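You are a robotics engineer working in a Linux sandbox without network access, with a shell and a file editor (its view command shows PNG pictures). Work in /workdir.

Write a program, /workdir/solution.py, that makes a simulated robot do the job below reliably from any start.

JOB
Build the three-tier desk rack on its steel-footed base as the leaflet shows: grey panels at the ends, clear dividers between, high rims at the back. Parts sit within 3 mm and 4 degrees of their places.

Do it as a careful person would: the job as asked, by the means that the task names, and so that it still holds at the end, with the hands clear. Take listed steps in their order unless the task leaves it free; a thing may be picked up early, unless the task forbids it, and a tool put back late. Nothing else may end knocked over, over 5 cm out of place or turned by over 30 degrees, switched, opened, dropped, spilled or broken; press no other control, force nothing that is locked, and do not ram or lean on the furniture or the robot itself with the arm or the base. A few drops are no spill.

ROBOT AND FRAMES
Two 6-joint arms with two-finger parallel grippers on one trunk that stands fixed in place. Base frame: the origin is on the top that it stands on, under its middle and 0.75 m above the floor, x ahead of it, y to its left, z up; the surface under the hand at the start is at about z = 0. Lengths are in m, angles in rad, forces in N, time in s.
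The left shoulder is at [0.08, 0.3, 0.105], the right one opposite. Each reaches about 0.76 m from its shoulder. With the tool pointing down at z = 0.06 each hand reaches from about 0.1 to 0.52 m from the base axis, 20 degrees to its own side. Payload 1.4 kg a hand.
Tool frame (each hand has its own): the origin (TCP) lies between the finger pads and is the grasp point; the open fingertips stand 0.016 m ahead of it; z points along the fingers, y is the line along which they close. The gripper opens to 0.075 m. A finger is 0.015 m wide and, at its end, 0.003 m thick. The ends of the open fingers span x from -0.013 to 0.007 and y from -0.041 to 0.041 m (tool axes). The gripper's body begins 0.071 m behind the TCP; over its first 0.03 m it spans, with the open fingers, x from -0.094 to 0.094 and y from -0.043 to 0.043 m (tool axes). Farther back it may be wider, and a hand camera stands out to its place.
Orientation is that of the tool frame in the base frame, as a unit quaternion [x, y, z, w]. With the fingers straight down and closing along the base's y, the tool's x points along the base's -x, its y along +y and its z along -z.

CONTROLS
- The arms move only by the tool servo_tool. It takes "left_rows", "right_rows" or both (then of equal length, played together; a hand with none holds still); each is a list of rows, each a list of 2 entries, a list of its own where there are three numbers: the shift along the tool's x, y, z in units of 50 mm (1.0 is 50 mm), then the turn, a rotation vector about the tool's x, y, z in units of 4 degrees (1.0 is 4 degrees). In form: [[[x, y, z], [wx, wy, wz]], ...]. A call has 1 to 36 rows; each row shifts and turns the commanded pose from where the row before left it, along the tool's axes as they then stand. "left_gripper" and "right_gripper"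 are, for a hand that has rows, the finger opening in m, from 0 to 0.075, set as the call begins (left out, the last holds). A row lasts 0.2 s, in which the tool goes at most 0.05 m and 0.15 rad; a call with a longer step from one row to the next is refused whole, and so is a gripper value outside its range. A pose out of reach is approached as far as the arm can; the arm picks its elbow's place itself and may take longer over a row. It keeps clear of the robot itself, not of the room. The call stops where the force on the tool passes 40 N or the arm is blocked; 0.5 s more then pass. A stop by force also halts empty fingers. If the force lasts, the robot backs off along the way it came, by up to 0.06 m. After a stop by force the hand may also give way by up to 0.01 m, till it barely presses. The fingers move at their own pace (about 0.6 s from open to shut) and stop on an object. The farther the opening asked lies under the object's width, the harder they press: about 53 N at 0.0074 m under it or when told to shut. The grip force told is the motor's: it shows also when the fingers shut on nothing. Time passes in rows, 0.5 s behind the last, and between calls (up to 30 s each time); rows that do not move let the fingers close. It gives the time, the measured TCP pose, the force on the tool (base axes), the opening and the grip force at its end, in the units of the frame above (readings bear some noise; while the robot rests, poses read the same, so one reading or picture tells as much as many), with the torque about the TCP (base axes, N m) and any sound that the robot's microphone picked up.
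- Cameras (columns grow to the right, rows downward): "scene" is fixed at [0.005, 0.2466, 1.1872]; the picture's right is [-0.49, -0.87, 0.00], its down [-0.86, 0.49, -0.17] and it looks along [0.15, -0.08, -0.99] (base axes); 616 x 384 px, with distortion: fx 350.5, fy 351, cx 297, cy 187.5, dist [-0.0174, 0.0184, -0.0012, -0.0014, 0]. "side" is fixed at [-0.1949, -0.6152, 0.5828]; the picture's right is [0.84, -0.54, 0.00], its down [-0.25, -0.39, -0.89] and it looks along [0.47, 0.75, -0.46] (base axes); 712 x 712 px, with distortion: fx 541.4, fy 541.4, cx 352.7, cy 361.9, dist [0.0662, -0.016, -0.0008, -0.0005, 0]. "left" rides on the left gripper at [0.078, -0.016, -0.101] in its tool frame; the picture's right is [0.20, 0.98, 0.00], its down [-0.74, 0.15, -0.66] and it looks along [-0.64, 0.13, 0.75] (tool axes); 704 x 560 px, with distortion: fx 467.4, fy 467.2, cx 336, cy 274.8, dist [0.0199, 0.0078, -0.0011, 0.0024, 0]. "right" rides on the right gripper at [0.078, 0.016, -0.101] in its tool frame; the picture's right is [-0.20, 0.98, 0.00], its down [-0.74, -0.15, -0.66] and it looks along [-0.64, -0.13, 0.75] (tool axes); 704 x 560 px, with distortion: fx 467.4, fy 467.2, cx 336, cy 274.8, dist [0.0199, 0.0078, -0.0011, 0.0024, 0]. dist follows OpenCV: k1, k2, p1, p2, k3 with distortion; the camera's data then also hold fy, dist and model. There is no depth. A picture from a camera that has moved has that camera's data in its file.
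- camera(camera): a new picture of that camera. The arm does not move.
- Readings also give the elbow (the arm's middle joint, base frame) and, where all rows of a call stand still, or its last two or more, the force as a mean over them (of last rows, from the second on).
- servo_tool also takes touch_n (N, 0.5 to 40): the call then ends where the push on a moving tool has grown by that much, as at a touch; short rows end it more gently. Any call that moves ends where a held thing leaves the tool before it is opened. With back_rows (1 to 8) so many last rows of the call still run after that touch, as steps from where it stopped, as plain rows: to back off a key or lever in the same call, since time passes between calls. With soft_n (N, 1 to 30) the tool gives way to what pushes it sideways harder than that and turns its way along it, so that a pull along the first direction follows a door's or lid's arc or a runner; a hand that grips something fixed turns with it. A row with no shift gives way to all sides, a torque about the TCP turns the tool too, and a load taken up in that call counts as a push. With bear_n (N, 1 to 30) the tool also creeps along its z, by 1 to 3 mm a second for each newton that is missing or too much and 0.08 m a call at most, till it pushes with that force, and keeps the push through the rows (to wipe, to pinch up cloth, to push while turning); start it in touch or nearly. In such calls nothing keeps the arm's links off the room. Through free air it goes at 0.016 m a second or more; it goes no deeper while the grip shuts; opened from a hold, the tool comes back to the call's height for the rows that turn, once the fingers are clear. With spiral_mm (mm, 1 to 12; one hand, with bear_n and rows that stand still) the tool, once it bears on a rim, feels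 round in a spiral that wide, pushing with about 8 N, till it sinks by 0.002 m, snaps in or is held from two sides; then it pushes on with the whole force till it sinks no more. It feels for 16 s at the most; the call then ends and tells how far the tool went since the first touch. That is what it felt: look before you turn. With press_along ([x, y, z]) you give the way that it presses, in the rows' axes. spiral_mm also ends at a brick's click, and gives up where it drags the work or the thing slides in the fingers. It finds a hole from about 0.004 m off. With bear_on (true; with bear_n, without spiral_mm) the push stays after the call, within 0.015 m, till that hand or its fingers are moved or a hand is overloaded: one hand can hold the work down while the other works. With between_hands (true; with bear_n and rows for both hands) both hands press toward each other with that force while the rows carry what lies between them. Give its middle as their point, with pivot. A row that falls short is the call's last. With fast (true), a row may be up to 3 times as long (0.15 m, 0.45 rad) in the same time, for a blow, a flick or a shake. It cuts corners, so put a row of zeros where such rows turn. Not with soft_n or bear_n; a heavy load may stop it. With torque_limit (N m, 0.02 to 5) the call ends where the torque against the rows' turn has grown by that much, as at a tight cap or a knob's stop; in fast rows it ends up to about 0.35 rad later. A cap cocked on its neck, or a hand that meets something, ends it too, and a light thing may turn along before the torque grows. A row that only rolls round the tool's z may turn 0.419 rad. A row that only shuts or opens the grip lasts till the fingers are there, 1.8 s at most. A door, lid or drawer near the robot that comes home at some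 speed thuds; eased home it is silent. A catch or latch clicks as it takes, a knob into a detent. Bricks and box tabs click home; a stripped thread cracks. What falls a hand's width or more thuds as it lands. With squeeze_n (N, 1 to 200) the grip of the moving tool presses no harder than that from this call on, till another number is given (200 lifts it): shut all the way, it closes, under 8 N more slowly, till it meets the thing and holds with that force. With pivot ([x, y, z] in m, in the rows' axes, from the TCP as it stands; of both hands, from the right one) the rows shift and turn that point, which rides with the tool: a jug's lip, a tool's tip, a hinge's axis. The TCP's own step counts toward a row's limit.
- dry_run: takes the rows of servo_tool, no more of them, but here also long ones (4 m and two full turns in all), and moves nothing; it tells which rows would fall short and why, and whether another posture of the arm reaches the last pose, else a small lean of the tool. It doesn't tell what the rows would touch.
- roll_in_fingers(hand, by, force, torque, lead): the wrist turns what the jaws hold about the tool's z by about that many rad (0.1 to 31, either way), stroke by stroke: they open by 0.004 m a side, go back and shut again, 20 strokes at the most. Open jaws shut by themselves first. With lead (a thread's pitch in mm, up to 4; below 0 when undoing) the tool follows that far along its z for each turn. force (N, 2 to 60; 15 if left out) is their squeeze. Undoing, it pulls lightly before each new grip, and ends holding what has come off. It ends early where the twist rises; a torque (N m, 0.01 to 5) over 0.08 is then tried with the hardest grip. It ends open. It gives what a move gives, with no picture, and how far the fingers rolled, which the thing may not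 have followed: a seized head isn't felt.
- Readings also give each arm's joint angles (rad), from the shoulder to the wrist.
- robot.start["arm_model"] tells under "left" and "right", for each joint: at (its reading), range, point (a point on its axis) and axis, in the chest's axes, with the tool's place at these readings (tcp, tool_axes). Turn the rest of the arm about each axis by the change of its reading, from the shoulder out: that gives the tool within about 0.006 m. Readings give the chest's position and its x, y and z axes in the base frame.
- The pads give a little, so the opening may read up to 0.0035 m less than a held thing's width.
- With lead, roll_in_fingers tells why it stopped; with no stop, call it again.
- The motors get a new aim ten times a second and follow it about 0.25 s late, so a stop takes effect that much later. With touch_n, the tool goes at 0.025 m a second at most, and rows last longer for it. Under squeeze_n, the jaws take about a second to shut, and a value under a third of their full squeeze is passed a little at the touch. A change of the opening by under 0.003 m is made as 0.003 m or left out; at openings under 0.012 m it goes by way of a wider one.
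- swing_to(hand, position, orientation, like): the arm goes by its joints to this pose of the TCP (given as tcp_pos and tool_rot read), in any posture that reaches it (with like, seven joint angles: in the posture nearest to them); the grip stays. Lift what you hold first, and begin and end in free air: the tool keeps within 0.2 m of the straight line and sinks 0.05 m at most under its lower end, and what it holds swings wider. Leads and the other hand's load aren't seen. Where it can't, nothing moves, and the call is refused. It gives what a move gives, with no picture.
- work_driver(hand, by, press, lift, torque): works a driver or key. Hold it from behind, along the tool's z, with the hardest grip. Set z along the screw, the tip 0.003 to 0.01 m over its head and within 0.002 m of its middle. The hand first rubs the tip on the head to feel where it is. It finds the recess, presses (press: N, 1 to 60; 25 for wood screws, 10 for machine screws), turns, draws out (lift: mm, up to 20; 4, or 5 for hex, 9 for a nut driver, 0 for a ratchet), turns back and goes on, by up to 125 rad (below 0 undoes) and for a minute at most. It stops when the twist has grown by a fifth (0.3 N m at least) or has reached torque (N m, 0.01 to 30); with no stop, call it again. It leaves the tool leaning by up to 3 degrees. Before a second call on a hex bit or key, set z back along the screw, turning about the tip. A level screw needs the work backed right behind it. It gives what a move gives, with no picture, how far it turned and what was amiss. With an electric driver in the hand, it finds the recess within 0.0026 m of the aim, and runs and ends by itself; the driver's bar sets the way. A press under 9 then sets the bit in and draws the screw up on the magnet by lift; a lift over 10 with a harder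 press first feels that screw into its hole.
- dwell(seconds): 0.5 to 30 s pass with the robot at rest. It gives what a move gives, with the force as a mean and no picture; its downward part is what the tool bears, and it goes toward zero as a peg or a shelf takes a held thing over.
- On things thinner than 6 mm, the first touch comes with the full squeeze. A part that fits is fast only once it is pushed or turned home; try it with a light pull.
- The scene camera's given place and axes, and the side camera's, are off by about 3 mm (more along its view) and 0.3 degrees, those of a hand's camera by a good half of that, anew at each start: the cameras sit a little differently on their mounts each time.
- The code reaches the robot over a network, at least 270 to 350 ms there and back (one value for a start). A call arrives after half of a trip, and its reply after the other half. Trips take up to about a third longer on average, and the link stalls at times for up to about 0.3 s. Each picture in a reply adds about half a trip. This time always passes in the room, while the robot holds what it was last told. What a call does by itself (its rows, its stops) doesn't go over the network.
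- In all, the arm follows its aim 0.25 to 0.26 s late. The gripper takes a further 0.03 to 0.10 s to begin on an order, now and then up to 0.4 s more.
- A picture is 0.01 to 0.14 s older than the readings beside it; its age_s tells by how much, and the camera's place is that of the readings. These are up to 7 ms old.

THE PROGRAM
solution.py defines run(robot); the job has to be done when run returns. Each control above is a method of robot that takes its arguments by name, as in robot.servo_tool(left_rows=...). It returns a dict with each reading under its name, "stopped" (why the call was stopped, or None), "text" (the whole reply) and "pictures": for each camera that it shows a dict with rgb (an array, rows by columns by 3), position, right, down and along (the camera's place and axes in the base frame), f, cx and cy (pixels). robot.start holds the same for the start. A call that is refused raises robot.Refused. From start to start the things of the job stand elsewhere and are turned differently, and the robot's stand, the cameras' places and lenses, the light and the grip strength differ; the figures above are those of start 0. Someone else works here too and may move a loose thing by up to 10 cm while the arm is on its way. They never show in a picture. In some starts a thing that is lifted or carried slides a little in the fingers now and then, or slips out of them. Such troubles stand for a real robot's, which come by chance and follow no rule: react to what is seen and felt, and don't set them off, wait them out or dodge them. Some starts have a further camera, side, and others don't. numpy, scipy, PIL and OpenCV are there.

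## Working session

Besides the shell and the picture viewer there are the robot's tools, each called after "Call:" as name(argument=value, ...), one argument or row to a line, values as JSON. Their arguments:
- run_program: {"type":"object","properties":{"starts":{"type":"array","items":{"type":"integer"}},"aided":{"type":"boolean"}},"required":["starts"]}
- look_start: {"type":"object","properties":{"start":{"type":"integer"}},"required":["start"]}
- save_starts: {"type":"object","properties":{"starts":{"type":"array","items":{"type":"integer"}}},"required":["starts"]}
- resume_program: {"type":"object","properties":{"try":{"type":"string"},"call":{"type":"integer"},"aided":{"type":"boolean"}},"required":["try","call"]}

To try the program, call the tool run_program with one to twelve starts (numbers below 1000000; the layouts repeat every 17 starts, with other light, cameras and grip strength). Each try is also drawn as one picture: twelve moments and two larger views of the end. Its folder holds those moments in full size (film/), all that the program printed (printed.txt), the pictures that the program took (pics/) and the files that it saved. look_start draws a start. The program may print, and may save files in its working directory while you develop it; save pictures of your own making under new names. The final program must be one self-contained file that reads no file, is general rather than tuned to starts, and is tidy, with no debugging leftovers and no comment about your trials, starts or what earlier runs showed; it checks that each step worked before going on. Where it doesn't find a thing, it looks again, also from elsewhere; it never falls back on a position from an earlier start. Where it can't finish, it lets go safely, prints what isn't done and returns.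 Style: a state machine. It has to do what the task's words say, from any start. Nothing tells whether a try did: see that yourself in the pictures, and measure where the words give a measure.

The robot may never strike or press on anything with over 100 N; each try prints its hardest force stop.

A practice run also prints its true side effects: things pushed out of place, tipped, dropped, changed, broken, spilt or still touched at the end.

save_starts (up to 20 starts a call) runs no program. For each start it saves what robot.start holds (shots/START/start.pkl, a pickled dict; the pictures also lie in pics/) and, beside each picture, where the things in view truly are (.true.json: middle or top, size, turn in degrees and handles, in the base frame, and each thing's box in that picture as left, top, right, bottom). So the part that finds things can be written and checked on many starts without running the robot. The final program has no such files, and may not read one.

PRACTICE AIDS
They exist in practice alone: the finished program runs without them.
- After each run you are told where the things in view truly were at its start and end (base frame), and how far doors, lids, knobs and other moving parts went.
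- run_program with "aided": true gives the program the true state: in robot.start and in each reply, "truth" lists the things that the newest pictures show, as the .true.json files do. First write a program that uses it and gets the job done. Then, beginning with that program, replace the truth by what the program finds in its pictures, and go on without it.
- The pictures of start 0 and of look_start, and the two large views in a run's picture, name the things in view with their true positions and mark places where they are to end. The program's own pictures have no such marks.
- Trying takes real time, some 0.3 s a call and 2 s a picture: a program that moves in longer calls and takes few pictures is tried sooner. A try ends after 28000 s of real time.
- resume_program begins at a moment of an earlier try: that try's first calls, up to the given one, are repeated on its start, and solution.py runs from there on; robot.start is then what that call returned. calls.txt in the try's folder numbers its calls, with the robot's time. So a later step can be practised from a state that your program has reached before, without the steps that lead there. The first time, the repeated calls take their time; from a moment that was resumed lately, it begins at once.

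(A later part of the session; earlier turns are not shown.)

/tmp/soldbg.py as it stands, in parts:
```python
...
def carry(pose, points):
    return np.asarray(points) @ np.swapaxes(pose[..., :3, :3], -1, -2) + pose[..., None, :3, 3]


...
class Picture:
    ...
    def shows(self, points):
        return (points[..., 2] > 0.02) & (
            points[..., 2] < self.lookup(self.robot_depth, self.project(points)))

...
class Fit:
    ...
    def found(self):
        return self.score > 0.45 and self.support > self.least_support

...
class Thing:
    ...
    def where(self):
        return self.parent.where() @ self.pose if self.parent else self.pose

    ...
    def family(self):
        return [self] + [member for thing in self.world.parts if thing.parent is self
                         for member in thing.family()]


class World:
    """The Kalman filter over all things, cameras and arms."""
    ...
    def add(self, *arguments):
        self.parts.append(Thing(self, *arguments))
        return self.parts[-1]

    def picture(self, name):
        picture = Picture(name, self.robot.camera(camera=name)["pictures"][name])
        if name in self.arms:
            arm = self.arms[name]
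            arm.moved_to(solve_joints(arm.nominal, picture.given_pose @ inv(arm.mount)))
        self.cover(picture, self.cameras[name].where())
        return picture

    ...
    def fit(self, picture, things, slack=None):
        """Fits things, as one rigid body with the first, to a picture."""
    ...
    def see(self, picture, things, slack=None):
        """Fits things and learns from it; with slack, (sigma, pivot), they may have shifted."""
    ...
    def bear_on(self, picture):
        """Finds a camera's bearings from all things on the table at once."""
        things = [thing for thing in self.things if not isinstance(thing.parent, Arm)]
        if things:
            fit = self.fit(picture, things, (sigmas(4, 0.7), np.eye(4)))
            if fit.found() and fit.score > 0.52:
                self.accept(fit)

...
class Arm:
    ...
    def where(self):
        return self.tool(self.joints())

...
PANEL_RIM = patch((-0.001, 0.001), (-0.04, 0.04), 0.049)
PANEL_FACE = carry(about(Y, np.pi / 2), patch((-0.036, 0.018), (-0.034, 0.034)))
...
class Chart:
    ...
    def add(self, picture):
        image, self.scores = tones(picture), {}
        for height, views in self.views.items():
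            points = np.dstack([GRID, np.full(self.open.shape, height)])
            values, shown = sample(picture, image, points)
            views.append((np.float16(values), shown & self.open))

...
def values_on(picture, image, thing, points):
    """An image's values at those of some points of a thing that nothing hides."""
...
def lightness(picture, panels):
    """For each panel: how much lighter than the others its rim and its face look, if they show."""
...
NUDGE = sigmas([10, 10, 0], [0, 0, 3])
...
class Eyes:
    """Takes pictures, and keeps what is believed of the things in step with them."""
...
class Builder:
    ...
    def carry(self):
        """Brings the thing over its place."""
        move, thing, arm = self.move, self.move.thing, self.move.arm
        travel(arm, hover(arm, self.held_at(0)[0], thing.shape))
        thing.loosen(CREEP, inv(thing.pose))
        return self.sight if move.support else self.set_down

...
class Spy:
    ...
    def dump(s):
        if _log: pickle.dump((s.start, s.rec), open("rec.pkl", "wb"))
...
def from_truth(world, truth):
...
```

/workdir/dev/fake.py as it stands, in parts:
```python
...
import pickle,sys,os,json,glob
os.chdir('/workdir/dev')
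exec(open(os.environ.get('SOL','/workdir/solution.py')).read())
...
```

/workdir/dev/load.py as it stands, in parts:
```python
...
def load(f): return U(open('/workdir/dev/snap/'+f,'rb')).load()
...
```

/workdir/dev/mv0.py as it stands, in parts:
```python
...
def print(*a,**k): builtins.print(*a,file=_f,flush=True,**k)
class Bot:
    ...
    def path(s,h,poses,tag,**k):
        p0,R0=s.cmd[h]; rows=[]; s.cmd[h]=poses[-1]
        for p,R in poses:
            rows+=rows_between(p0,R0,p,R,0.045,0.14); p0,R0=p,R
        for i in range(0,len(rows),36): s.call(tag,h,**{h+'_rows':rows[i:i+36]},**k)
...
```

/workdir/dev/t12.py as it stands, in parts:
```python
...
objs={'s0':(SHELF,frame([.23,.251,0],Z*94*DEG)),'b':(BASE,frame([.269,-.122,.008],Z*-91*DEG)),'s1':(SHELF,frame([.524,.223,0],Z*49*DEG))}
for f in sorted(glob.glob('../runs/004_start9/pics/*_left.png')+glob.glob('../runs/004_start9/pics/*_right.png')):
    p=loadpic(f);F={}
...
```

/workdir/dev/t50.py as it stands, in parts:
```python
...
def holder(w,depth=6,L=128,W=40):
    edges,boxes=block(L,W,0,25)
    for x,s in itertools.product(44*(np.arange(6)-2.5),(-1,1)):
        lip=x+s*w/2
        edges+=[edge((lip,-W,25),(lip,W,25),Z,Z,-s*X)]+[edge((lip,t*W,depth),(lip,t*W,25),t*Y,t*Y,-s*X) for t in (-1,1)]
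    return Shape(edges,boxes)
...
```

View /workdir/runs/034_start355/pics/047_right.png

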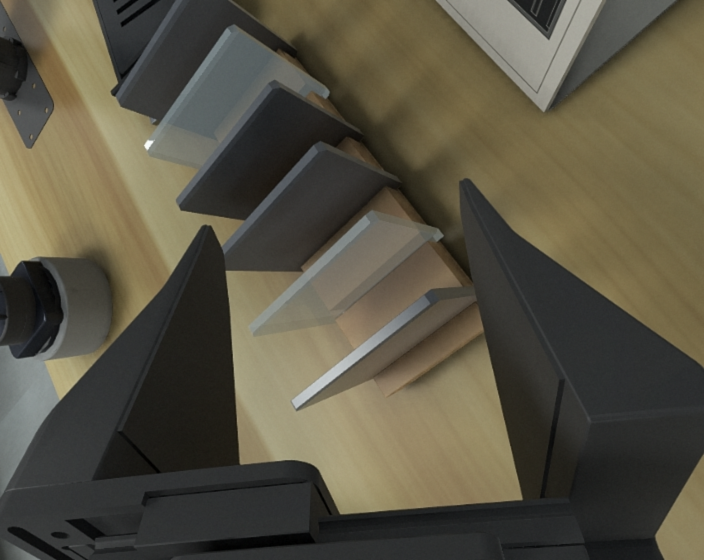

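```bash
cd /workdir; grep -h "shades" runs/*/log.txt | python -c "
import sys,re
for l in sys.stdin:
    v=re.findall(r\"'(clear|grey )', (-?[\d.]+), (\d+)\",l)
    c=[float(x[1]) for x in v if x[0]=='clear'];g=[float(x[1]) for x in v if x[0]!='clear']
    if c and g: print('%.2f'%(min(c)-max(g)),end=' ')
"; echo; ls shots | tr '\n' ' '; echo; for d in runs/02[0-9]_* runs/03*; do echo -n "$(basename $d):$(ls $d/pics/*.png 2>/dev/null | wc -l)$( [ -f $d/rec.pkl ] && echo R) "; done; cat src/g_plan.py | sed -n '/^def viewpoint/,/^def [a-z_]*(/p'; cat src/c_vision.py | head -90
```

```text
0.33 0.36 0.24 0.47 0.47 0.47 0.47 0.18 0.18 0.22 0.49 0.49 0.49 0.26 0.26 0.26 0.26 0.29 0.40 0.43 0.43 0.43 0.43 0.43 0.33 0.38 0.38 0.40 0.37 0.34 0.34 0.31 0.31 0.39 0.30 0.30 0.30 0.23 0.23 0.25 0.25 0.22 0.14 0.14 0.14 0.23 0.38 0.48 0.14 0.29 0.27 0.35 0.44 0.44 0.44 0.19 0.19 0.19 0.45 0.45 0.25 0.25 0.25 0.25 0.26 0.39 0.11 0.33 0.25 0.28 0.45 0.45 0.45 0.45 0.45 0.45 0.30 0.34 0.34 0.34 0.34 0.34 0.34 0.34 0.34 0.42 0.42 0.42 0.42 0.42 0.25 0.25 0.41 0.31 0.29 0.29 0.29 0.34 0.36 0.47 0.47 0.38 0.26 0.43 0.43 0.51 0.51 0.30 0.40 0.36 0.45 0.33 0.43 0.38 0.37 0.37 0.38 0.28 0.36 0.35 0.31 0.39 0.29 0.32 0.32 0.32 0.38 0.38 0.38 
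0 1 10 11 12 13 14 15 16 2 3 326 355 4 5 6 7 8 9 
020_start200:19 020_start201:124 020_start202:125 020_start203:138 020_start205:140 020_start206:127 020_start207:133 020_start208:118 020_start209:121 022_start200:128R 022_start211:187R 022_start212:127R 022_start213:120R 022_start214:149R 022_start215:135R 022_start216:115R 022_start221:138R 022_start244:137R 023_start300:122 023_start301:115 023_start302:123 023_start303:120 023_start304:132 023_start305:144 023_start307:117 023_start308:131 023_start309:137 023_start310:120 023_start311:127 024_start313:149 024_start314:143 024_start315:123 024_start316:132 024_start317:131 024_start318:121 024_start319:134 024_start320:126 024_start321:127 024_start322:132 024_start323:155 025_start316:4 026_start316:3 027_start316:3 028_start148:124R 028_start213:136R 028_start316:154R 028_start61:142R 029_start324:119 029_start325:134 029_start326:74 029_start327:113 029_start328:135 029_start330:142 029_start331:130 029_start332:134 029_start333:147 029_start334:164 029_start335:118 030_start326:18R 032_start326:31R 032_start341:31R 032_start342:31R 032_start343:31R 032_start344:19R 032_start345:44R 032_start347:19R 032_start348:18R 032_start349:31R 032_start350:31R 032_start351:18R 033_start326:47R 033_start341:54R 034_start352:117 034_start353:143 034_start354:133 034_start355:120 034_start356:123 034_start358:120 034_start359:115 034_start360:118 034_start361:128 034_start362:123 034_start363:146 

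# ---------------------------------------------------------------- fitting shapes to pictures

EDGE_CONTRAST, COARSE_PIXEL = 0.035, 0.0042


def camera_pose(data):
    u, _, v = np.linalg.svd(np.transpose([data["right"], data["down"], data["along"]]))
    pose = frame(data["position"])
    pose[:3, :3] = u @ v
    return pose


def blocked(eye, points, boxes, near=0.0, far=0.999, shrink=2e-4):
    """Whether the line from the eye (0) through each point (1) meets a box from near to far."""
    ray = (points - eye)[:, None]
    ray = np.where(abs(ray) < 1e-9, 1e-9, ray)
    a, b = (boxes[:, 0] + shrink - eye) / ray, (boxes[:, 1] - shrink - eye) / ray
    enter, leave = np.minimum(a, b).max(2), np.maximum(a, b).min(2)
    return ((enter < leave) & (enter < far) & (leave > near)).any(1)


class Picture:
    """One picture with its lens; `robot_depth` tells where the robot is in the way."""

    def __init__(self, name, data):
        self.name, self.rgb = name, np.ascontiguousarray(data["rgb"])
        self.focus = np.array([data["f"], data.get("fy", data["f"])], float)
        self.centre = np.array([data["cx"], data["cy"]], float)
        self.distortion = np.array(data.get("dist", np.zeros(5)), float)
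        self.given_pose = camera_pose(data)
        smooth = cv2.GaussianBlur(self.rgb.astype(np.float32), (0, 0), 0.7)
        self.log = cv2.GaussianBlur(np.log(smooth + 15), (0, 0), 0.5)
        self.eye, self.robot_depth, self.maps = None, None, None

    def project(self, points):
        x, y = np.moveaxis(points[..., :2] / np.maximum(points[..., 2:], 1e-4), -1, 0)
        k1, k2, p1, p2, k3 = self.distortion
        r = np.minimum(x * x + y * y, 2)
        bent = np.stack([x * k + 2 * p1 * x * y + p2 * (r + 2 * x * x),
                         y * k + p1 * (r + 2 * y * y) + 2 * p2 * x * y], -1)
        return np.clip(bent * self.focus + self.centre, -2e4, 2e4)

    def ray(self, pixel):
        return unit(np.r_[(pixel - self.centre) / self.focus, 1])

    def lookup(self, image, pixels):
        height, width = image.shape[:2]
        return image[np.clip(pixels[..., 1].round(), 0, height - 1).astype(int),
                     np.clip(pixels[..., 0].round(), 0, width - 1).astype(int)]

    def shows(self, points):
        return (points[..., 2] > 0.02) & (
            points[..., 2] < self.lookup(self.robot_depth, self.project(points)))

    def cover(self, hulls, spheres):
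        """Marks the robot, given as convex pieces and balls in the camera's frame."""
        pieces = [(hull[:, 2].min(), hull) for hull in hulls]
        angles = np.arange(12)[:, None] * np.pi / 6
        for centre, radius in zip(spheres[:, :3], spheres[:, 3]):
            across = unit(np.cross(centre, Z + 0.01 * X))
            rim = centre + 1.04 * radius * (np.cos(angles) * across
                                            + np.sin(angles) * unit(np.cross(centre, across)))
            if unit(rim)[:, 2].max() > 0.6:
                pieces.append((centre[2] - radius, np.maximum(unit(rim), [-1, -1, 0.1])))
        depth = np.full(self.rgb.shape[:2], 99, np.float32)
        for near, points in sorted(pieces, key=lambda piece: -piece[0]):
            cv2.fillConvexPoly(depth, cv2.convexHull(np.int32(self.project(points))), float(near))
        grow = 17 if self.name in SIDES else 7
        depth = cv2.erode(depth, cv2.getStructuringElement(cv2.MORPH_ELLIPSE, (grow, grow)))
        self.robot_depth = np.pad(depth[3:-3, 3:-3], 3)

    def edge_maps(self):
        """Half-size maps of edge strength: 16 directions, then 8 of either sign."""
        if self.maps is None:
            grey = cv2.GaussianBlur(self.log.mean(2), (0, 0), 1)
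            gx, gy = cv2.Sobel(grey, -1, 1, 0) / 8, cv2.Sobel(grey, -1, 0, 1) / 8
            size = np.hypot(gx, gy) + 1e-9
            strength = size ** 2 / (size ** 2 + EDGE_CONTRAST ** 2)
            maps = []
            for angle in np.arange(16) * np.pi / 8:
                match = np.maximum((gx * np.cos(angle) + gy * np.sin(angle)) / size, 0) ** 8
                spread = cv2.dilate(np.float32(strength * match), np.ones((3, 3)))
                maps.append(np.uint8(250 * cv2.GaussianBlur(spread, (0, 0), 1.5)[::2, ::2]))
            maps = np.r_[maps, np.maximum(maps[:8], maps[8:]) // 5 * 4]
            maps[:, self.robot_depth[::2, ::2] < 0.12] = 50
            self.maps = np.pad(maps, ((0, 0), (70, 70), (70, 70)), constant_values=50)
        return self.maps
```

Call:
save_starts(
  starts=[352,353,354,356,358,359,360,361,362,363,322,323,324,325,327,328,329,330,331,332],
)

```text
shots/352: start.pkl, pics/000_scene.true.json, pics/000_right.true.json, pics/000_left.true.json, pics/000_side.true.json
shots/353: start.pkl, pics/000_scene.true.json, pics/000_right.true.json, pics/000_left.true.json, pics/000_side.true.json
shots/354: start.pkl, pics/000_scene.true.json, pics/000_right.true.json, pics/000_left.true.json, pics/000_side.true.json
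shots/356: start.pkl, pics/000_scene.true.json, pics/000_right.true.json, pics/000_left.true.json, pics/000_side.true.json
shots/358: start.pkl, pics/000_scene.true.json, pics/000_right.true.json, pics/000_left.true.json, pics/000_side.true.json
shots/359: start.pkl, pics/000_scene.true.json, pics/000_right.true.json, pics/000_left.true.json, pics/000_side.true.json
shots/360: start.pkl, pics/000_scene.true.json, pics/000_right.true.json, pics/000_left.true.json, pics/000_side.true.json
shots/361: start.pkl, pics/000_scene.true.json, pics/000_right.true.json, pics/000_left.true.json, pics/000_side.true.json
shots/362: start.pkl, pics/000_scene.true.json, pics/000_right.true.json, pics/000_left.true.json, pics/000_side.true.json
shots/363: start.pkl, pics/000_scene.true.json, pics/000_right.true.json, pics/000_left.true.json, pics/000_side.true.json
shots/322: start.pkl, pics/000_scene.true.json, pics/000_right.true.json, pics/000_left.true.json, pics/000_side.true.json
shots/323: start.pkl, pics/000_scene.true.json, pics/000_right.true.json, pics/000_left.true.json, pics/000_side.true.json
shots/324: start.pkl, pics/000_scene.true.json, pics/000_right.true.json, pics/000_left.true.json, pics/000_side.true.json
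shots/325: start.pkl, pics/000_scene.true.json, pics/000_right.true.json, pics/000_left.true.json, pics/000_side.true.json
shots/327: start.pkl, pics/000_scene.true.json, pics/000_right.true.json, pics/000_left.true.json, pics/000_side.true.json
shots/328: start.pkl, pics/000_scene.true.json, pics/000_right.true.json, pics/000_left.true.json, pics/000_side.true.json
start 329: the simulator could not run this start; take another
shots/330: start.pkl, pics/000_scene.true.json, pics/000_right.true.json, pics/000_left.true.json, pics/000_side.true.json
shots/331: start.pkl, pics/000_scene.true.json, pics/000_right.true.json, pics/000_left.true.json, pics/000_side.true.json
shots/332: start.pkl, pics/000_scene.true.json, pics/000_right.true.json, pics/000_left.true.json, pics/000_side.true.json
```

```bash
cd /workdir; grep -n "def viewpoint" -A62 src/*.py | cut -d- -f3- ; grep -n "HOLDER" src/b_shapes.py; cat > dev/shadeset.py <<'E'
# gathers what the holder's panels look like in the early hand pictures of many tries
import pickle,sys,os,json,glob
os.chdir('/workdir/dev')
exec(open('/tmp/soldbg.py').read())
log=lambda *a:None
draw=lambda *a:None
Eyes.study=_study
part,parts=int(sys.argv[1]),int(sys.argv[2])
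seen=set();dirs=[]
for d in sorted(glob.glob('/workdir/runs/0[23]*_start*'),reverse=True):
    n=int(d.split('start')[1])
    if n not in seen and len(glob.glob(d+'/pics/*.png'))>=18: seen.add(n);dirs.append((d,n))
out=[]
for d,n in dirs[part::parts]:
    m=n if os.path.exists('/workdir/shots/%d'%n) else n%17
    class R:
        Refused=Exception
        start=pickle.load(open('/workdir/shots/%d/start.pkl'%m,'rb'))
        def camera(s,camera): return dict(pictures={camera:dict(json.load(open(s.f[:-3]+'json')),rgb=cv2.imread(s.f)[:,:,::-1].copy())},text='')
    r=R();r.n=0;w=World(r)
    truth=[]
    for f in glob.glob('/workdir/shots/%d/pics/*.true.json'%m):
        for t in json.load(open(f))['things']:
            if not any(norm(np.subtract(t['centre'],u['centre']))<.005 for u in truth): truth.append(t)
    ps=[t['centre'] for t in truth if 'panel' in t['name'] or 'divider' in t['name']]
    if len(ps)<6: print(n,'panels',len(ps)); 
    try: base,shelves,holder,panels=from_truth(w,truth)
    except Exception as e: print(n,'skip',e); continue
    eyes=Eyes(w)
    files=[f for f in sorted(glob.glob(d+'/pics/*.png')) if '/000_' not in f and f.endswith(('left.png','right.png'))][:12]
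    for k,f in enumerate(files):
        r.f=f;side=os.path.basename(f)[4:-4];p=w.picture(side)
        pts=carry(inv(p.eye),np.array([q.where()[:3,3] for q in panels]))
        if p.shows(pts).sum()<3 or norm(pts,axis=1).min()>.5: continue
        w.bear_on(p); fit=w.see(p,holder.family(),(NUDGE,np.eye(4)))
        p.eye=w.cameras[side].where()
        if not fit.found() or fit.score<.55: continue
        rec=dict(n=n,f=f,k=k,score=fit.score,eye=p.eye,where=[q.where() for q in panels],
            rim=[np.array(values_on(p,p.log,q,PANEL_RIM)) for q in panels],face=[np.array(values_on(p,p.log,q,PANEL_FACE)) for q in panels],
            light=list(lightness(p,panels).values()))
        out.append(rec);print(n,k,side,round(fit.score,2),round(norm(pts,axis=1).mean(),2),[np.round(v,2).tolist() for v in rec['light']],flush=True)
    pickle.dump(out,open('shade%d.pkl'%part,'wb'))
E
export OMP_NUM_THREADS=1 OPENBLAS_NUM_THREADS=1; (timeout 280 python dev/shadeset.py 0 2 > /tmp/s0.txt 2>&1 & timeout 280 python dev/shadeset.py 1 2 > /tmp/s1.txt 2>&1; wait); wc -l /tmp/s0.txt /tmp/s1.txt; head -70 /tmp/s0.txt
```

```text
src/f_route.py:248:def viewpoint(arm, things, afresh, distance, marks, count=40000):
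    """Joint angles from which an arm's camera, about so far off, measures the things best; and
    their cost. `afresh` asks for another place than the present one, and `marks`, if given,
    are points of the first thing, of which many should show."""
    world, rng = arm.world, arm.world.rng
    points = np.vstack([carry(thing.where(), thing.corners()) for thing in things])
    aside = rng.normal(0, [0.17, 0.3, 0], (count, 3))
    away = rng.uniform(0.72 * distance, 0.65, count)
    eyes = (frame(points.mean(0)) @ about(Z, rng.uniform(-np.pi, np.pi, count))
            @ about(X, -rng.uniform(95, 175, count) * DEG) @ about(Z, rng.normal(np.pi, 1.1, count))
            @ frame(-np.outer(away, Z)) @ frame(turn=aside - 0.22 * X))
    joints = arm.solve(eyes @ inv(arm.mount))
    lens, now = arm.lens, arm.joints()
    world.cover(lens, world.cameras[arm.side].where(), alone=True)
    good = np.flatnonzero(arm.leeway(joints) > 0.1)
    seen = carry(inv(eyes[good]), points)
    inside = (lens.lookup(lens.robot_depth, lens.project(seen)) > 0.15).mean(1)
    effort = norm((joints[good] - now) * JOINT_COST, axis=1)
    order = np.argsort((abs(away - distance) + 0.2 * norm(aside, axis=1))[good] - inside
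                       + 0.04 * effort + afresh * (effort < 0.8))
    choices, gaps = now[None][afresh:], present_clearance(arm)
    for batch in np.array_split(joints[good[order]], 8):
        if len(choices) < 40 and len(batch):
            choices = np.r_[choices, batch[gaps(batch) > MARGIN + 0.01]]
    best = None, np.inf
    for choice in np.r_[choices[:8], choices[8::4][:14]]:
        eye = arm.tool(choice) @ arm.mount
        world.cover(lens, eye)
        cost = np.mean([blur_of(world, lens, eye, thing) for thing in things])
        cost *= 0.8 if (choice == now).all() else 1 + 0.06 * norm((choice - now) * JOINT_COST)
        if marks is not None and len(values_on(lens, lens.log, things[0], marks)) < 60:
            cost *= 4
        best = min(best, (choice, cost), key=lambda item: item[1])
    return best
26:HOLDER_SLOTS = 44 * (np.arange(6) - 2.5)
85:        for lip in HOLDER_SLOTS + s * 3.25:
90:                      for lip in HOLDER_SLOTS + s * 3.25]
106:PANEL, HOLDER, LEAFLET = panel_shape(), holder_shape(), leaflet_shape()
107:HOLDER_PLACES = [frame([slot / 1000, 0, 0.055]) for slot in HOLDER_SLOTS]
   80 /tmp/s0.txt
   87 /tmp/s1.txt
  167 total
363 3 right 0.72 0.4 [[-0.019999999552965164, -0.2199999988079071], [0.3799999952316284, 0.25], [-0.029999999329447746, 0.0], [0.0, -0.20999999344348907], [0.33000001311302185, 0.18000000715255737], []]
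361 9 right 0.78 0.26 [[0.009999999776482582, 0.2199999988079071], [0.41999998688697815, 0.4699999988079071], [-0.09000000357627869, -0.2199999988079071], [-0.05999999865889549, -0.5299999713897705], [0.3400000035762787, 0.30000001192092896], [-0.009999999776482582, -0.3199999928474426]]
359 0 left 0.65 0.43 [[], [], [], [], [], []]
359 3 right 0.67 0.44 [[], [], [], [], [], []]
359 9 left 0.73 0.3 [[0.029999999329447746, 0.12999999523162842], [0.3799999952316284, 0.4699999988079071], [-0.029999999329447746, -0.12999999523162842], [-0.09000000357627869, -0.41999998688697815], [0.28999999165534973, 0.38999998569488525], [-0.12999999523162842, -0.20999999344348907]]
356 0 left 0.73 0.43 [[], [], [], [], [], []]
356 3 right 0.66 0.44 [[], [], [], [], [], []]
356 9 left 0.74 0.26 [[0.029999999329447746, 0.03999999910593033], [0.25999999046325684, 0.4300000071525574], [-0.029999999329447746, -0.03999999910593033], [-0.09000000357627869, -0.4399999976158142], [0.3199999928474426, 0.3199999928474426], [-0.07000000029802322, -0.3400000035762787]]
354 4 right 0.83 0.46 [[-0.14000000059604645, -0.009999999776482582], [0.25999999046325684, 0.5400000214576721], [0.009999999776482582, -0.019999999552965164], [-0.009999999776482582, -0.23999999463558197], [0.25, 0.5099999904632568], [-0.029999999329447746, 0.009999999776482582]]
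354 5 right 0.81 0.4 [[], [], [], [], [], []]
354 9 right 0.71 0.29 [[-0.1599999964237213, 0.05999999865889549], [0.3400000035762787, 0.550000011920929], [-0.14000000059604645, -0.10000000149011612], [-0.029999999329447746, -0.25999999046325684], [0.3100000023841858, 0.5400000214576721], [0.029999999329447746, -0.05999999865889549]]
352 4 right 0.83 0.4 [[], [0.30000001192092896, 0.3700000047683716], [0.0, 0.0], [-0.05000000074505806, -0.3199999928474426], [0.28999999165534973, 0.18000000715255737], [-0.12999999523162842, -0.4099999964237213]]
352 8 left 0.81 0.52 [[], [], [], [], [], []]
352 9 right 0.75 0.26 [[-0.07000000029802322, -0.18000000715255737], [0.2199999988079071, 0.3100000023841858], [-0.029999999329447746, 0.2199999988079071], [-0.17000000178813934, -0.25999999046325684], [0.14000000059604645, 0.18000000715255737], [0.029999999329447746, -0.49000000953674316]]
352 10 right 0.69 0.28 [[-0.25999999046325684, -0.0], [0.3499999940395355, 0.699999988079071], [-0.1599999964237213, 0.0], [-0.09000000357627869, -0.3199999928474426], [0.3400000035762787, 0.5299999713897705], [0.09000000357627869, -0.25]]
326 3 right 0.66 0.42 [[-0.30000001192092896], [0.3499999940395355, 0.3700000047683716], [-0.029999999329447746, -0.1599999964237213], [0.0, 0.14000000059604645], [0.3700000047683716, 0.3799999952316284], [-0.019999999552965164, -0.14000000059604645]]
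326 9 right 0.66 0.3 [[-0.05000000074505806, -0.12999999523162842], [0.33000001311302185, 0.41999998688697815], [0.009999999776482582, -0.5400000214576721], [-0.009999999776482582, -0.1899999976158142], [0.4099999964237213, 0.41999998688697815], [-0.03999999910593033, 0.12999999523162842]]
350 4 right 0.78 0.44 [[-0.10000000149011612, 0.009999999776482582], [0.25999999046325684, 0.5299999713897705], [0.009999999776482582, -0.05000000074505806], [-0.009999999776482582, -0.25], [0.2199999988079071, 0.47999998927116394], [-0.019999999552965164, -0.009999999776482582]]
350 5 right 0.71 0.39 [[], [], [], [], [], []]
348 3 right 0.66 0.41 [[-0.10000000149011612, -0.019999999552965164], [0.2800000011920929, 0.3199999928474426], [0.0, 0.0], [-0.029999999329447746, -0.23999999463558197], [0.36000001430511475, 0.25999999046325684], []]
348 9 right 0.74 0.28 [[-0.11999999731779099, 0.03999999910593033], [0.2800000011920929, 0.5400000214576721], [-0.05000000074505806, -0.03999999910593033], [-0.14000000059604645, -0.3700000047683716], [0.28999999165534973, 0.33000001311302185], [0.05000000074505806, -0.23000000417232513]]
345 4 right 0.83 0.38 [[], [0.2800000011920929, 0.11999999731779099], [0.0, 0.0], [-0.029999999329447746, -0.38999998569488525], [0.2800000011920929, 0.009999999776482582], [-0.10000000149011612, -0.5099999904632568]]
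343 3 right 0.71 0.42 [[-0.0, -0.20000000298023224], [0.38999998569488525, 0.3700000047683716], [-0.009999999776482582, -0.15000000596046448], [0.0, 0.15000000596046448], [0.3700000047683716, 0.3700000047683716], [-0.05000000074505806, -0.17000000178813934]]
335 4 right 0.79 0.4 [[], [0.30000001192092896, 0.3700000047683716], [0.0, 0.0], [-0.07000000029802322, -0.3400000035762787], [0.23999999463558197, 0.17000000178813934], [-0.15000000596046448, -0.41999998688697815]]
335 9 right 0.71 0.29 [[-0.019999999552965164, 0.10000000149011612], [0.28999999165534973, 0.5400000214576721], [-0.09000000357627869, -0.10000000149011612], [-0.05999999865889549, -0.3199999928474426], [0.25999999046325684, 0.5600000023841858], [0.019999999552965164, -0.12999999523162842]]
333 4 right 0.74 0.44 [[-0.09000000357627869, 0.009999999776482582], [0.25, 0.5099999904632568], [0.009999999776482582, -0.05999999865889549], [-0.009999999776482582, -0.27000001072883606], [0.2199999988079071, 0.4699999988079071], [-0.029999999329447746, -0.009999999776482582]]
333 5 right 0.67 0.39 [[], [], [], [], [], []]
333 8 left 0.83 0.58 [[0.009999999776482582], [0.029999999329447746], [-0.4399999976158142], [-0.009999999776482582], [-0.05000000074505806], [0.25999999046325684]]
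333 9 right 0.76 0.27 [[-0.12999999523162842, 0.12999999523162842], [0.4399999976158142, 0.5400000214576721], [-0.09000000357627869, -0.1599999964237213], [-0.07999999821186066, -0.44999998807907104], [0.3799999952316284, 0.44999998807907104], [0.07999999821186066, -0.12999999523162842]]
331 3 right 0.68 0.4 [[-0.10000000149011612, -0.009999999776482582], [0.27000001072883606, 0.3499999940395355], [0.0, 0.0], [-0.03999999910593033, -0.23999999463558197], [0.3499999940395355, 0.27000001072883606], []]
331 10 left 0.81 0.3 [[0.03999999910593033, 0.019999999552965164], [0.009999999776482582, 0.5400000214576721], [0.05999999865889549, -0.019999999552965164], [-0.009999999776482582, -0.2199999988079071], [-0.05000000074505806, 0.550000011920929], [-0.30000001192092896, -0.07000000029802322]]
328 4 right 0.8 0.39 [[], [0.25999999046325684, 0.18000000715255737], [0.0, 0.0], [-0.05000000074505806, -0.3400000035762787], [0.25, 0.029999999329447746], [-0.1599999964237213, -0.44999998807907104]]
328 9 left 0.75 0.3 [[-0.10000000149011612, -0.029999999329447746], [0.30000001192092896, 0.5799999833106995], [-0.05000000074505806, -0.09000000357627869], [-0.029999999329447746, -0.23999999463558197], [0.30000001192092896, 0.6299999952316284], [0.029999999329447746, 0.029999999329447746]]
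325 0 left 0.7 0.43 [[], [], [], [], [], []]
325 3 right 0.67 0.43 [[], [], [], [], [], []]
325 9 right 0.7 0.28 [[0.029999999329447746, -0.03999999910593033], [0.25, 0.38999998569488525], [-0.029999999329447746, -0.3499999940395355], [-0.11999999731779099, -0.23999999463558197], [0.3100000023841858, 0.41999998688697815], [-0.20000000298023224, 0.03999999910593033]]
61 4 right 0.75 0.44 [[-0.14000000059604645, 0.0], [0.25999999046325684, 0.5099999904632568], [0.0, -0.05000000074505806], [-0.0, -0.25], [0.23000000417232513, 0.47999998927116394], [-0.019999999552965164, -0.0]]
61 5 right 0.65 0.39 [[], [], [], [], [], []]
61 10 right 0.69 0.25 [[-0.20000000298023224, -0.12999999523162842], [0.4399999976158142, 0.44999998807907104], [-0.20000000298023224, 0.12999999523162842], [0.0, -0.27000001072883606], [0.4099999964237213, 0.4099999964237213], [-0.12999999523162842]]
213 4 right 0.8 0.45 [[-0.14000000059604645, 0.009999999776482582], [0.25999999046325684, 0.5199999809265137], [0.009999999776482582, -0.03999999910593033], [-0.009999999776482582, -0.25999999046325684], [0.2199999988079071, 0.46000000834465027], [-0.05000000074505806, -0.009999999776482582]]
213 5 right 0.78 0.4 [[], [], [], [], [], []]
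213 7 left 0.7 0.59 [[0.05999999865889549], [-0.009999999776482582], [-0.27000001072883606], [0.05000000074505806], [0.009999999776482582], [-0.10000000149011612]]
213 9 right 0.72 0.31 [[-0.15000000596046448, 0.09000000357627869], [0.3199999928474426, 0.4399999976158142], [-0.14000000059604645, -0.18000000715255737], [-0.03999999910593033, -0.3799999952316284], [0.3100000023841858, 0.44999998807907104], [0.03999999910593033, -0.09000000357627869]]
323 3 right 0.64 0.4 [[-0.019999999552965164, -0.1899999976158142], [0.3799999952316284, 0.28999999165534973], [-0.019999999552965164, 0.0], [0.0, -0.25999999046325684], [0.3799999952316284, 0.17000000178813934], []]
323 9 right 0.64 0.28 [[-0.12999999523162842, -0.23000000417232513], [0.25, 0.38999998569488525], [-0.009999999776482582, -0.4300000071525574], [-0.14000000059604645, -0.18000000715255737], [0.38999998569488525, 0.4300000071525574], [0.009999999776482582, 0.18000000715255737]]
321 3 right 0.67 0.42 [[-0.05999999865889549, -0.1599999964237213], [0.36000001430511475, 0.3499999940395355], [-0.0, 0.12999999523162842], [0.0, -0.12999999523162842], [0.3700000047683716, 0.2800000011920929], [-0.07999999821186066, -0.3199999928474426]]
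321 10 right 0.69 0.28 [[-0.10999999940395355, -0.17000000178813934], [0.20000000298023224, 0.44999998807907104], [0.009999999776482582, -0.41999998688697815], [-0.009999999776482582, -0.09000000357627869], [0.3499999940395355, 0.41999998688697815], [-0.10999999940395355, 0.09000000357627869]]
321 11 left 0.55 0.43 [[], [], [], [], [], []]
319 11 right 0.79 0.27 [[-0.05999999865889549], [0.23999999463558197, 0.3400000035762787], [-0.029999999329447746, 0.05999999865889549], [0.0, -0.33000001311302185], [0.15000000596046448, 0.25], [-0.029999999329447746, -0.3700000047683716]]
317 3 right 0.66 0.42 [[-0.3199999928474426], [0.3700000047683716, 0.3700000047683716], [-0.029999999329447746, -0.17000000178813934], [0.0, 0.14000000059604645], [0.3700000047683716, 0.36000001430511475], [-0.019999999552965164, -0.14000000059604645]]
317 9 left 0.77 0.31 [[-0.05999999865889549, 0.019999999552965164], [0.3400000035762787, 0.5600000023841858], [-0.05999999865889549, -0.11999999731779099], [-0.019999999552965164, -0.3499999940395355], [0.3199999928474426, 0.5600000023841858], [0.019999999552965164, -0.019999999552965164]]
314 3 right 0.7 0.41 [[-0.10000000149011612, -0.07999999821186066], [0.25, 0.2800000011920929], [0.0, 0.0], [-0.019999999552965164, -0.28999999165534973], [0.3400000035762787, 0.25], []]
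311 4 right 0.81 0.39 [[], [0.3100000023841858, 0.1899999976158142], [0.0, 0.0], [-0.03999999910593033, -0.3499999940395355], [0.27000001072883606, 0.05000000074505806], [-0.10999999940395355, -0.44999998807907104]]
311 7 left 0.68 0.52 [[0.029999999329447746], [0.15000000596046448], [-0.20000000298023224], [-0.029999999329447746], [0.05999999865889549], [-0.1899999976158142]]
311 9 right 0.71 0.26 [[0.0, -0.07000000029802322], [0.41999998688697815, 0.5400000214576721], [-0.05000000074505806, 0.07000000029802322], [-0.12999999523162842, -0.4300000071525574], [0.33000001311302185, 0.27000001072883606], [-0.4000000059604645]]
309 3 right 0.66 0.42 [[-0.23000000417232513], [0.36000001430511475, 0.3700000047683716], [-0.029999999329447746, -0.17000000178813934], [0.0, 0.12999999523162842], [0.38999998569488525, 0.38999998569488525], [-0.03999999910593033, -0.12999999523162842]]
309 11 left 0.75 0.31 [[-0.019999999552965164, 0.09000000357627869], [0.41999998688697815, 0.5400000214576721], [-0.05000000074505806, -0.20000000298023224], [-0.05000000074505806, -0.4099999964237213], [0.3799999952316284, 0.5199999809265137], [0.019999999552965164, -0.09000000357627869]]
307 10 right 0.79 0.3 [[-0.05000000074505806, 0.09000000357627869], [0.36000001430511475, 0.3799999952316284], [0.0, -0.09000000357627869], [-0.05000000074505806, -0.4300000071525574], [0.3199999928474426, 0.25999999046325684], [-0.0, -0.3499999940395355]]
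304 3 right 0.7 0.42 [[-0.05000000074505806, -0.12999999523162842], [0.3799999952316284, 0.36000001430511475], [-0.0, 0.12999999523162842], [0.0, -0.15000000596046448], [0.3700000047683716, 0.25], [-0.07000000029802322, -0.33000001311302185]]
304 10 right 0.71 0.28 [[-0.4099999964237213, -0.10999999940395355], [0.05999999865889549, 0.5899999737739563], [0.009999999776482582, 0.029999999329447746], [0.0, -0.17000000178813934], [0.7200000286102295], [-0.1599999964237213, -0.029999999329447746]]
302 11 right 0.75 0.27 [[-0.09000000357627869, 0.17000000178813934], [0.28999999165534973, 0.47999998927116394], [-0.0, -0.17000000178813934], [0.0, -0.4399999976158142], [0.20000000298023224, 0.3400000035762787], [-0.11999999731779099, -0.25999999046325684]]
300 3 right 0.68 0.42 [[-0.3100000023841858], [0.3700000047683716, 0.3799999952316284], [-0.019999999552965164, -0.17000000178813934], [0.0, 0.12999999523162842], [0.36000001430511475, 0.3700000047683716], [-0.029999999329447746, -0.12999999523162842]]
300 10 left 0.79 0.29 [[-0.10999999940395355, -0.05999999865889549], [0.2800000011920929, 0.6100000143051147], [-0.07000000029802322, -0.05999999865889549], [-0.019999999552965164, -0.23000000417232513], [0.27000001072883606, 0.6399999856948853], [0.019999999552965164, 0.05999999865889549]]
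221 3 right 0.63 0.4 [[-0.2199999988079071], [0.28999999165534973], [0.0], [-0.23999999463558197], [0.20000000298023224], []]
221 11 left 0.78 0.28 [[-0.11999999731779099, 0.05000000074505806], [0.36000001430511475, 0.6600000262260437], [-0.07000000029802322, -0.09000000357627869], [0.03999999910593033, -0.23000000417232513], [0.33000001311302185, 0.6700000166893005], [-0.03999999910593033, -0.05000000074505806]]
215 3 right 0.69 0.42 [[-0.3199999928474426], [0.3499999940395355, 0.3700000047683716], [-0.029999999329447746, -0.17000000178813934], [0.0, 0.14000000059604645], [0.3499999940395355, 0.3499999940395355], [-0.03999999910593033, -0.14000000059604645]]
215 10 left 0.77 0.34 [[-0.029999999329447746, 0.029999999329447746], [0.3499999940395355, 0.550000011920929], [-0.029999999329447746, -0.10999999940395355], [-0.019999999552965164, -0.3400000035762787], [0.3199999928474426, 0.5199999809265137], [0.019999999552965164, -0.029999999329447746]]
212 3 right 0.69 0.41 [[-0.10999999940395355, -0.029999999329447746], [0.25999999046325684, 0.30000001192092896], [-0.019999999552965164, 0.0], [-0.03999999910593033, -0.30000001192092896], [0.36000001430511475, 0.15000000596046448], [0.019999999552965164]]
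212 10 left 0.65 0.3 [[-0.18000000715255737, 0.1599999964237213], [0.3499999940395355, 0.5400000214576721], [0.0, -0.1599999964237213], [-0.0, -0.41999998688697815], [0.30000001192092896, 0.36000001430511475], [-0.05999999865889549, -0.23999999463558197]]
200 10 left 0.74 0.3 [[-0.1899999976158142, 0.23000000417232513], [0.38999998569488525, 0.4699999988079071], [-0.029999999329447746, -0.23000000417232513], [-0.05000000074505806, -0.5400000214576721], [0.3499999940395355, 0.2800000011920929], [0.029999999329447746, -0.3199999928474426]]
```

```bash
cd /workdir/dev; cat > shadean.py <<'E'
import pickle,numpy as np
D=pickle.load(open('shade0.pkl','rb'))+pickle.load(open('shade1.pkl','rb'))
C=np.array([0,1,0,0,1,0],bool)
def feat(r,key,q=50):
    return np.array([np.percentile(v.mean(1),q) if len(v)>3 else np.nan for v in r[key]])
def geo(r):
    rays=np.array([r['eye'][:3,3]-w[:3,3] for w in r['where']]);d=np.linalg.norm(rays,axis=1);rays/=d[:,None]
    return d,abs(rays@r['where'][0][:3,0]),rays[:,2],rays@r['where'][0][:3,1]
if __name__=='__main__':
  rows=[]
  for r in D:
    d,cn,el,cy=geo(r);rim,face=feat(r,'rim'),feat(r,'face')
    if np.isfinite(rim).sum()<5: continue
    m=lambda f:np.nanmin(f[C])-np.nanmax(f[~C]) if np.isfinite(f[C]).any() and np.isfinite(f[~C]).any() else np.nan
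    rows.append((m(rim),m(face),r['n'],r['k'],r['f'][-9:-4],d.mean(),cn.min(),cn.max(),el.mean(),cy.mean(),(rim-np.nanmedian(rim)),(face-np.nanmedian(face))))
  np.set_printoptions(precision=2,suppress=True,linewidth=200,floatmode='fixed',sign=' ')
  print(len(rows))
  for r in sorted(rows,key=lambda r:r[0])[:26]: print('rim %5.2f face %5.2f %3d %2d %s d%.2f cn %.2f-%.2f el %.2f cy %5.2f'%r[:10],*r[10:])
  print()
  for r in sorted([r for r in rows if np.isfinite(r[1])],key=lambda r:r[1])[:26]: print('rim %5.2f face %5.2f %3d %2d %s d%.2f cn %.2f-%.2f el %.2f cy %5.2f'%r[:10],*r[10:])
E
python shadean.py 2>/dev/null
```

```text
119
rim -0.34 face  0.11 355  9 right d0.30 cn 0.13-0.71 el 0.80 cy  0.33 [-0.26  0.10 -0.10 -0.15  0.20  0.44] [-0.22  0.31 -0.57 -0.20  0.44  0.20]
rim -0.31 face   nan 333  8 _left d0.60 cn 0.97-0.99 el 0.19 cy -0.06 [ 0.01  0.03 -0.44 -0.01 -0.05  0.26] [ 0.00   nan   nan   nan   nan   nan]
rim -0.28 face   nan 318  8 _left d0.57 cn 0.96-0.98 el 0.20 cy -0.11 [ 0.01  0.08 -0.28 -0.01 -0.03  0.25] [ 0.00   nan   nan   nan   nan   nan]
rim -0.11 face  0.51 331 10 _left d0.31 cn 0.52-0.86 el 0.64 cy  0.20 [ 0.04  0.01  0.06 -0.01 -0.05 -0.30] [ 0.02  0.54 -0.02 -0.22  0.55 -0.07]
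rim -0.10 face   nan 305  9 _left d0.50 cn 0.93-0.97 el 0.20 cy -0.23 [ 0.08  0.01 -0.29  0.03 -0.01 -0.25] [ 0.00   nan   nan   nan   nan   nan]
rim -0.09 face  0.01 320 10 right d0.27 cn 0.02-0.69 el 0.84 cy  0.26 [-0.09  0.12 -0.09  0.01 -0.01  0.09] [ 0.24  0.41 -0.24 -0.54  0.26 -0.31]
rim -0.07 face   nan 213  7 _left d0.60 cn 0.91-0.96 el 0.18 cy -0.29 [ 0.06 -0.01 -0.27  0.05  0.01 -0.10] [ 0.00   nan   nan   nan   nan   nan]
rim  0.01 face  0.20 315 10 right d0.28 cn 0.05-0.59 el 0.91 cy  0.19 [-0.28  0.16 -0.30 -0.11  0.12  0.11] [ 0.09  0.49 -0.09 -0.42  0.29 -0.24]
rim  0.03 face   nan 311  7 _left d0.53 cn 0.92-0.97 el 0.23 cy -0.22 [ 0.03  0.15 -0.20 -0.03  0.06 -0.19] [ 0.00   nan   nan   nan   nan   nan]
rim  0.04 face  0.71 244  9 _left d0.34 cn 0.47-0.82 el 0.68 cy -0.22 [-0.47  0.23 -0.08 -0.06  0.10  0.06] [-0.01  0.72  0.01 -0.18  0.71 -0.03]
rim  0.04 face   nan 362  7 _left d0.57 cn 0.93-0.97 el 0.24 cy -0.20 [-0.02  0.12 -0.22 -0.12  0.06  0.02] [ 0.00   nan   nan   nan   nan   nan]
rim  0.06 face  0.56 304 10 right d0.28 cn 0.05-0.48 el 0.21 cy -0.93 [-0.41  0.06  0.01  0.00   nan -0.16] [-0.11  0.59  0.03 -0.17  0.72 -0.03]
rim  0.11 face -0.05 352  9 right d0.27 cn 0.03-0.43 el 0.93 cy  0.25 [-0.07  0.22 -0.03 -0.17  0.14  0.03] [-0.18  0.31  0.22 -0.26  0.18 -0.49]
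rim  0.12 face  0.44 313  9 right d0.30 cn 0.36-0.81 el 0.68 cy -0.33 [ 0.02  0.14 -0.02 -0.08  0.22 -0.21] [ 0.01  0.46 -0.21 -0.09  0.45 -0.01]
rim  0.15 face  0.19 319 11 right d0.26 cn 0.06-0.55 el 0.92 cy  0.23 [  nan  0.24 -0.03  0.00  0.15 -0.03] [-0.06  0.34  0.06 -0.33  0.25 -0.37]
rim  0.16 face  0.54 332  8 _left d0.55 cn 0.89-0.95 el 0.14 cy -0.35 [ 0.00  0.16 -0.18 -0.15  0.23   nan] [-0.27  0.27   nan   nan   nan   nan]
rim  0.16 face  0.43 332 10 right d0.24 cn 0.06-0.46 el 0.91 cy  0.29 [-0.30  0.30 -0.14 -0.27  0.31  0.14] [-0.23  0.47 -0.00  0.00  0.43 -0.22]
rim  0.19 face  0.33 321 10 right d0.28 cn 0.48-0.87 el 0.62 cy -0.26 [-0.11  0.20  0.01 -0.01  0.35 -0.11] [-0.17  0.45 -0.42 -0.09  0.42  0.09]
rim  0.19 face  0.47 332  4 right d0.45 cn 0.33-0.68 el 0.84 cy -0.09 [-0.14  0.23  0.01 -0.01  0.20 -0.07] [ 0.01  0.53 -0.04 -0.27  0.48 -0.01]
rim  0.20 face  0.18 302 11 right d0.27 cn 0.08-0.72 el 0.86 cy  0.09 [-0.09  0.29 -0.00  0.00  0.20 -0.12] [ 0.17  0.48 -0.17 -0.44  0.34 -0.26]
rim  0.21 face  0.51 201  4 right d0.46 cn 0.34-0.68 el 0.83 cy -0.11 [-0.13  0.22  0.02 -0.02  0.23 -0.03] [-0.03  0.56 -0.02 -0.22  0.53  0.02]
rim  0.21 face  0.16 209  9 right d0.28 cn 0.19-0.76 el 0.74 cy -0.35 [-0.02  0.22  0.02 -0.23  0.31 -0.03] [-0.25  0.33 -0.44 -0.18  0.36  0.18]
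rim  0.21 face  0.46 350  4 right d0.45 cn 0.33-0.68 el 0.83 cy -0.12 [-0.10  0.26  0.01 -0.01  0.22 -0.02] [ 0.01  0.53 -0.05 -0.25  0.48 -0.01]
rim  0.21 face  0.45 213  4 right d0.45 cn 0.32-0.68 el 0.84 cy -0.09 [-0.14  0.26  0.01 -0.01  0.22 -0.05] [ 0.01  0.52 -0.04 -0.26  0.46 -0.01]
rim  0.21 face  0.49 316  4 right d0.45 cn 0.32-0.68 el 0.84 cy -0.11 [-0.12  0.24  0.01 -0.01  0.22 -0.02] [-0.00  0.55 -0.06 -0.26  0.49  0.00]
rim  0.21 face  0.46 333  4 right d0.45 cn 0.32-0.68 el 0.84 cy -0.11 [-0.09  0.25  0.01 -0.01  0.22 -0.03] [ 0.01  0.51 -0.06 -0.27  0.47 -0.01]

rim  0.11 face -0.05 352  9 right d0.27 cn 0.03-0.43 el 0.93 cy  0.25 [-0.07  0.22 -0.03 -0.17  0.14  0.03] [-0.18  0.31  0.22 -0.26  0.18 -0.49]
rim  0.28 face  0.01 345  4 right d0.39 cn 0.04-0.37 el 0.97 cy -0.10 [  nan  0.28  0.00 -0.03  0.28 -0.10] [  nan  0.12  0.00 -0.39  0.01 -0.51]
rim -0.09 face  0.01 320 10 right d0.27 cn 0.02-0.69 el 0.84 cy  0.26 [-0.09  0.12 -0.09  0.01 -0.01  0.09] [ 0.24  0.41 -0.24 -0.54  0.26 -0.31]
rim  0.25 face  0.03 328  4 right d0.39 cn 0.05-0.37 el 0.97 cy -0.10 [  nan  0.26  0.00 -0.05  0.25 -0.16] [  nan  0.18  0.00 -0.34  0.03 -0.45]
rim  0.31 face  0.04 322  9 _left d0.27 cn 0.02-0.69 el 0.81 cy -0.35 [ 0.00  0.36 -0.00 -0.05  0.32 -0.08] [ 0.24  0.36 -0.24 -0.58  0.28 -0.36]
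rim  0.27 face  0.05 311  4 right d0.39 cn 0.05-0.37 el 0.97 cy -0.10 [  nan  0.31  0.00 -0.04  0.27 -0.11] [  nan  0.19  0.00 -0.35  0.05 -0.45]
rim  0.32 face  0.05 200 10 _left d0.30 cn 0.05-0.60 el 0.87 cy -0.31 [-0.19  0.39 -0.03 -0.05  0.35  0.03] [ 0.23  0.47 -0.23 -0.54  0.28 -0.32]
rim  0.24 face  0.08 209  4 right d0.39 cn 0.05-0.37 el 0.97 cy -0.11 [  nan  0.29  0.00 -0.07  0.24 -0.19] [  nan  0.17  0.00 -0.35  0.08 -0.46]
rim  0.33 face  0.08 361  9 right d0.26 cn 0.00-0.69 el 0.86 cy -0.20 [ 0.01  0.42 -0.09 -0.06  0.34 -0.01] [ 0.22  0.47 -0.22 -0.53  0.30 -0.32]
rim  0.33 face  0.09 301 10 right d0.31 cn 0.01-0.61 el 0.89 cy -0.22 [-0.01  0.37 -0.03 -0.10  0.34  0.01] [ 0.18  0.46 -0.18 -0.50  0.28 -0.36]
rim  0.26 face  0.11 362  4 right d0.39 cn 0.05-0.37 el 0.97 cy -0.11 [  nan  0.29  0.00 -0.05  0.26 -0.14] [  nan  0.19  0.00 -0.37  0.11 -0.49]
rim -0.34 face  0.11 355  9 right d0.30 cn 0.13-0.71 el 0.80 cy  0.33 [-0.26  0.10 -0.10 -0.15  0.20  0.44] [-0.22  0.31 -0.57 -0.20  0.44  0.20]
rim  0.35 face  0.11 355  3 right d0.42 cn 0.01-0.29 el 0.89 cy -0.42 [-0.05  0.37  0.00 -0.00  0.35 -0.11] [-0.17  0.33  0.14 -0.14  0.25 -0.33]
rim  0.28 face  0.12 148  4 right d0.39 cn 0.05-0.38 el 0.97 cy -0.10 [  nan  0.28  0.00 -0.03  0.29 -0.09] [  nan  0.28  0.00 -0.31  0.12 -0.41]
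rim  0.33 face  0.12 347  9 _left d0.26 cn 0.07-0.52 el 0.92 cy -0.23 [  nan  0.38  0.00 -0.04  0.33 -0.03] [-0.12  0.39  0.12 -0.31  0.23 -0.39]
rim  0.36 face  0.12 304  3 right d0.41 cn 0.01-0.30 el 0.89 cy -0.42 [-0.05  0.38 -0.00  0.00  0.37 -0.07] [-0.13  0.36  0.13 -0.15  0.25 -0.33]
rim  0.34 face  0.13 202  3 right d0.42 cn 0.01-0.30 el 0.89 cy -0.42 [ 0.00  0.39 -0.00 -0.02  0.34 -0.15] [-0.13  0.34  0.12 -0.12  0.26 -0.36]
rim  0.25 face  0.13 318  4 right d0.39 cn 0.05-0.38 el 0.97 cy -0.10 [  nan  0.30  0.00 -0.05  0.25 -0.16] [  nan  0.31  0.00 -0.32  0.13 -0.42]
rim  0.29 face  0.14 203 10 _left d0.28 cn 0.08-0.61 el 0.86 cy -0.33 [ 0.03  0.31 -0.03 -0.10  0.31 -0.08] [ 0.15  0.33 -0.15 -0.51  0.28 -0.36]
rim  0.36 face  0.15 321  3 right d0.42 cn 0.02-0.29 el 0.89 cy -0.41 [-0.06  0.36 -0.00  0.00  0.37 -0.08] [-0.16  0.35  0.13 -0.13  0.28 -0.32]
rim  0.23 face  0.15 212  3 right d0.40 cn 0.02-0.40 el 0.93 cy -0.27 [-0.11  0.26 -0.02 -0.04  0.36  0.02] [-0.03  0.30  0.00 -0.30  0.15   nan]
rim  0.21 face  0.16 209  9 right d0.28 cn 0.19-0.76 el 0.74 cy -0.35 [-0.02  0.22  0.02 -0.23  0.31 -0.03] [-0.25  0.33 -0.44 -0.18  0.36  0.18]
rim  0.26 face  0.16 318  9 right d0.28 cn 0.01-0.67 el 0.86 cy -0.23 [-0.01  0.28 -0.11 -0.16  0.35  0.01] [-0.31  0.31 -0.50 -0.16  0.37  0.16]
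rim  0.32 face  0.16 307 10 right d0.31 cn 0.07-0.57 el 0.93 cy -0.06 [-0.05  0.36  0.00 -0.05  0.32 -0.00] [ 0.09  0.38 -0.09 -0.43  0.26 -0.35]
rim  0.27 face  0.17 216  4 right d0.39 cn 0.04-0.39 el 0.97 cy -0.11 [  nan  0.31  0.00 -0.04  0.27 -0.12] [  nan  0.38  0.00 -0.33  0.17 -0.42]
rim  0.24 face  0.17 335  4 right d0.39 cn 0.04-0.39 el 0.97 cy -0.10 [  nan  0.30  0.00 -0.07  0.24 -0.15] [  nan  0.37  0.00 -0.34  0.17 -0.42]
```

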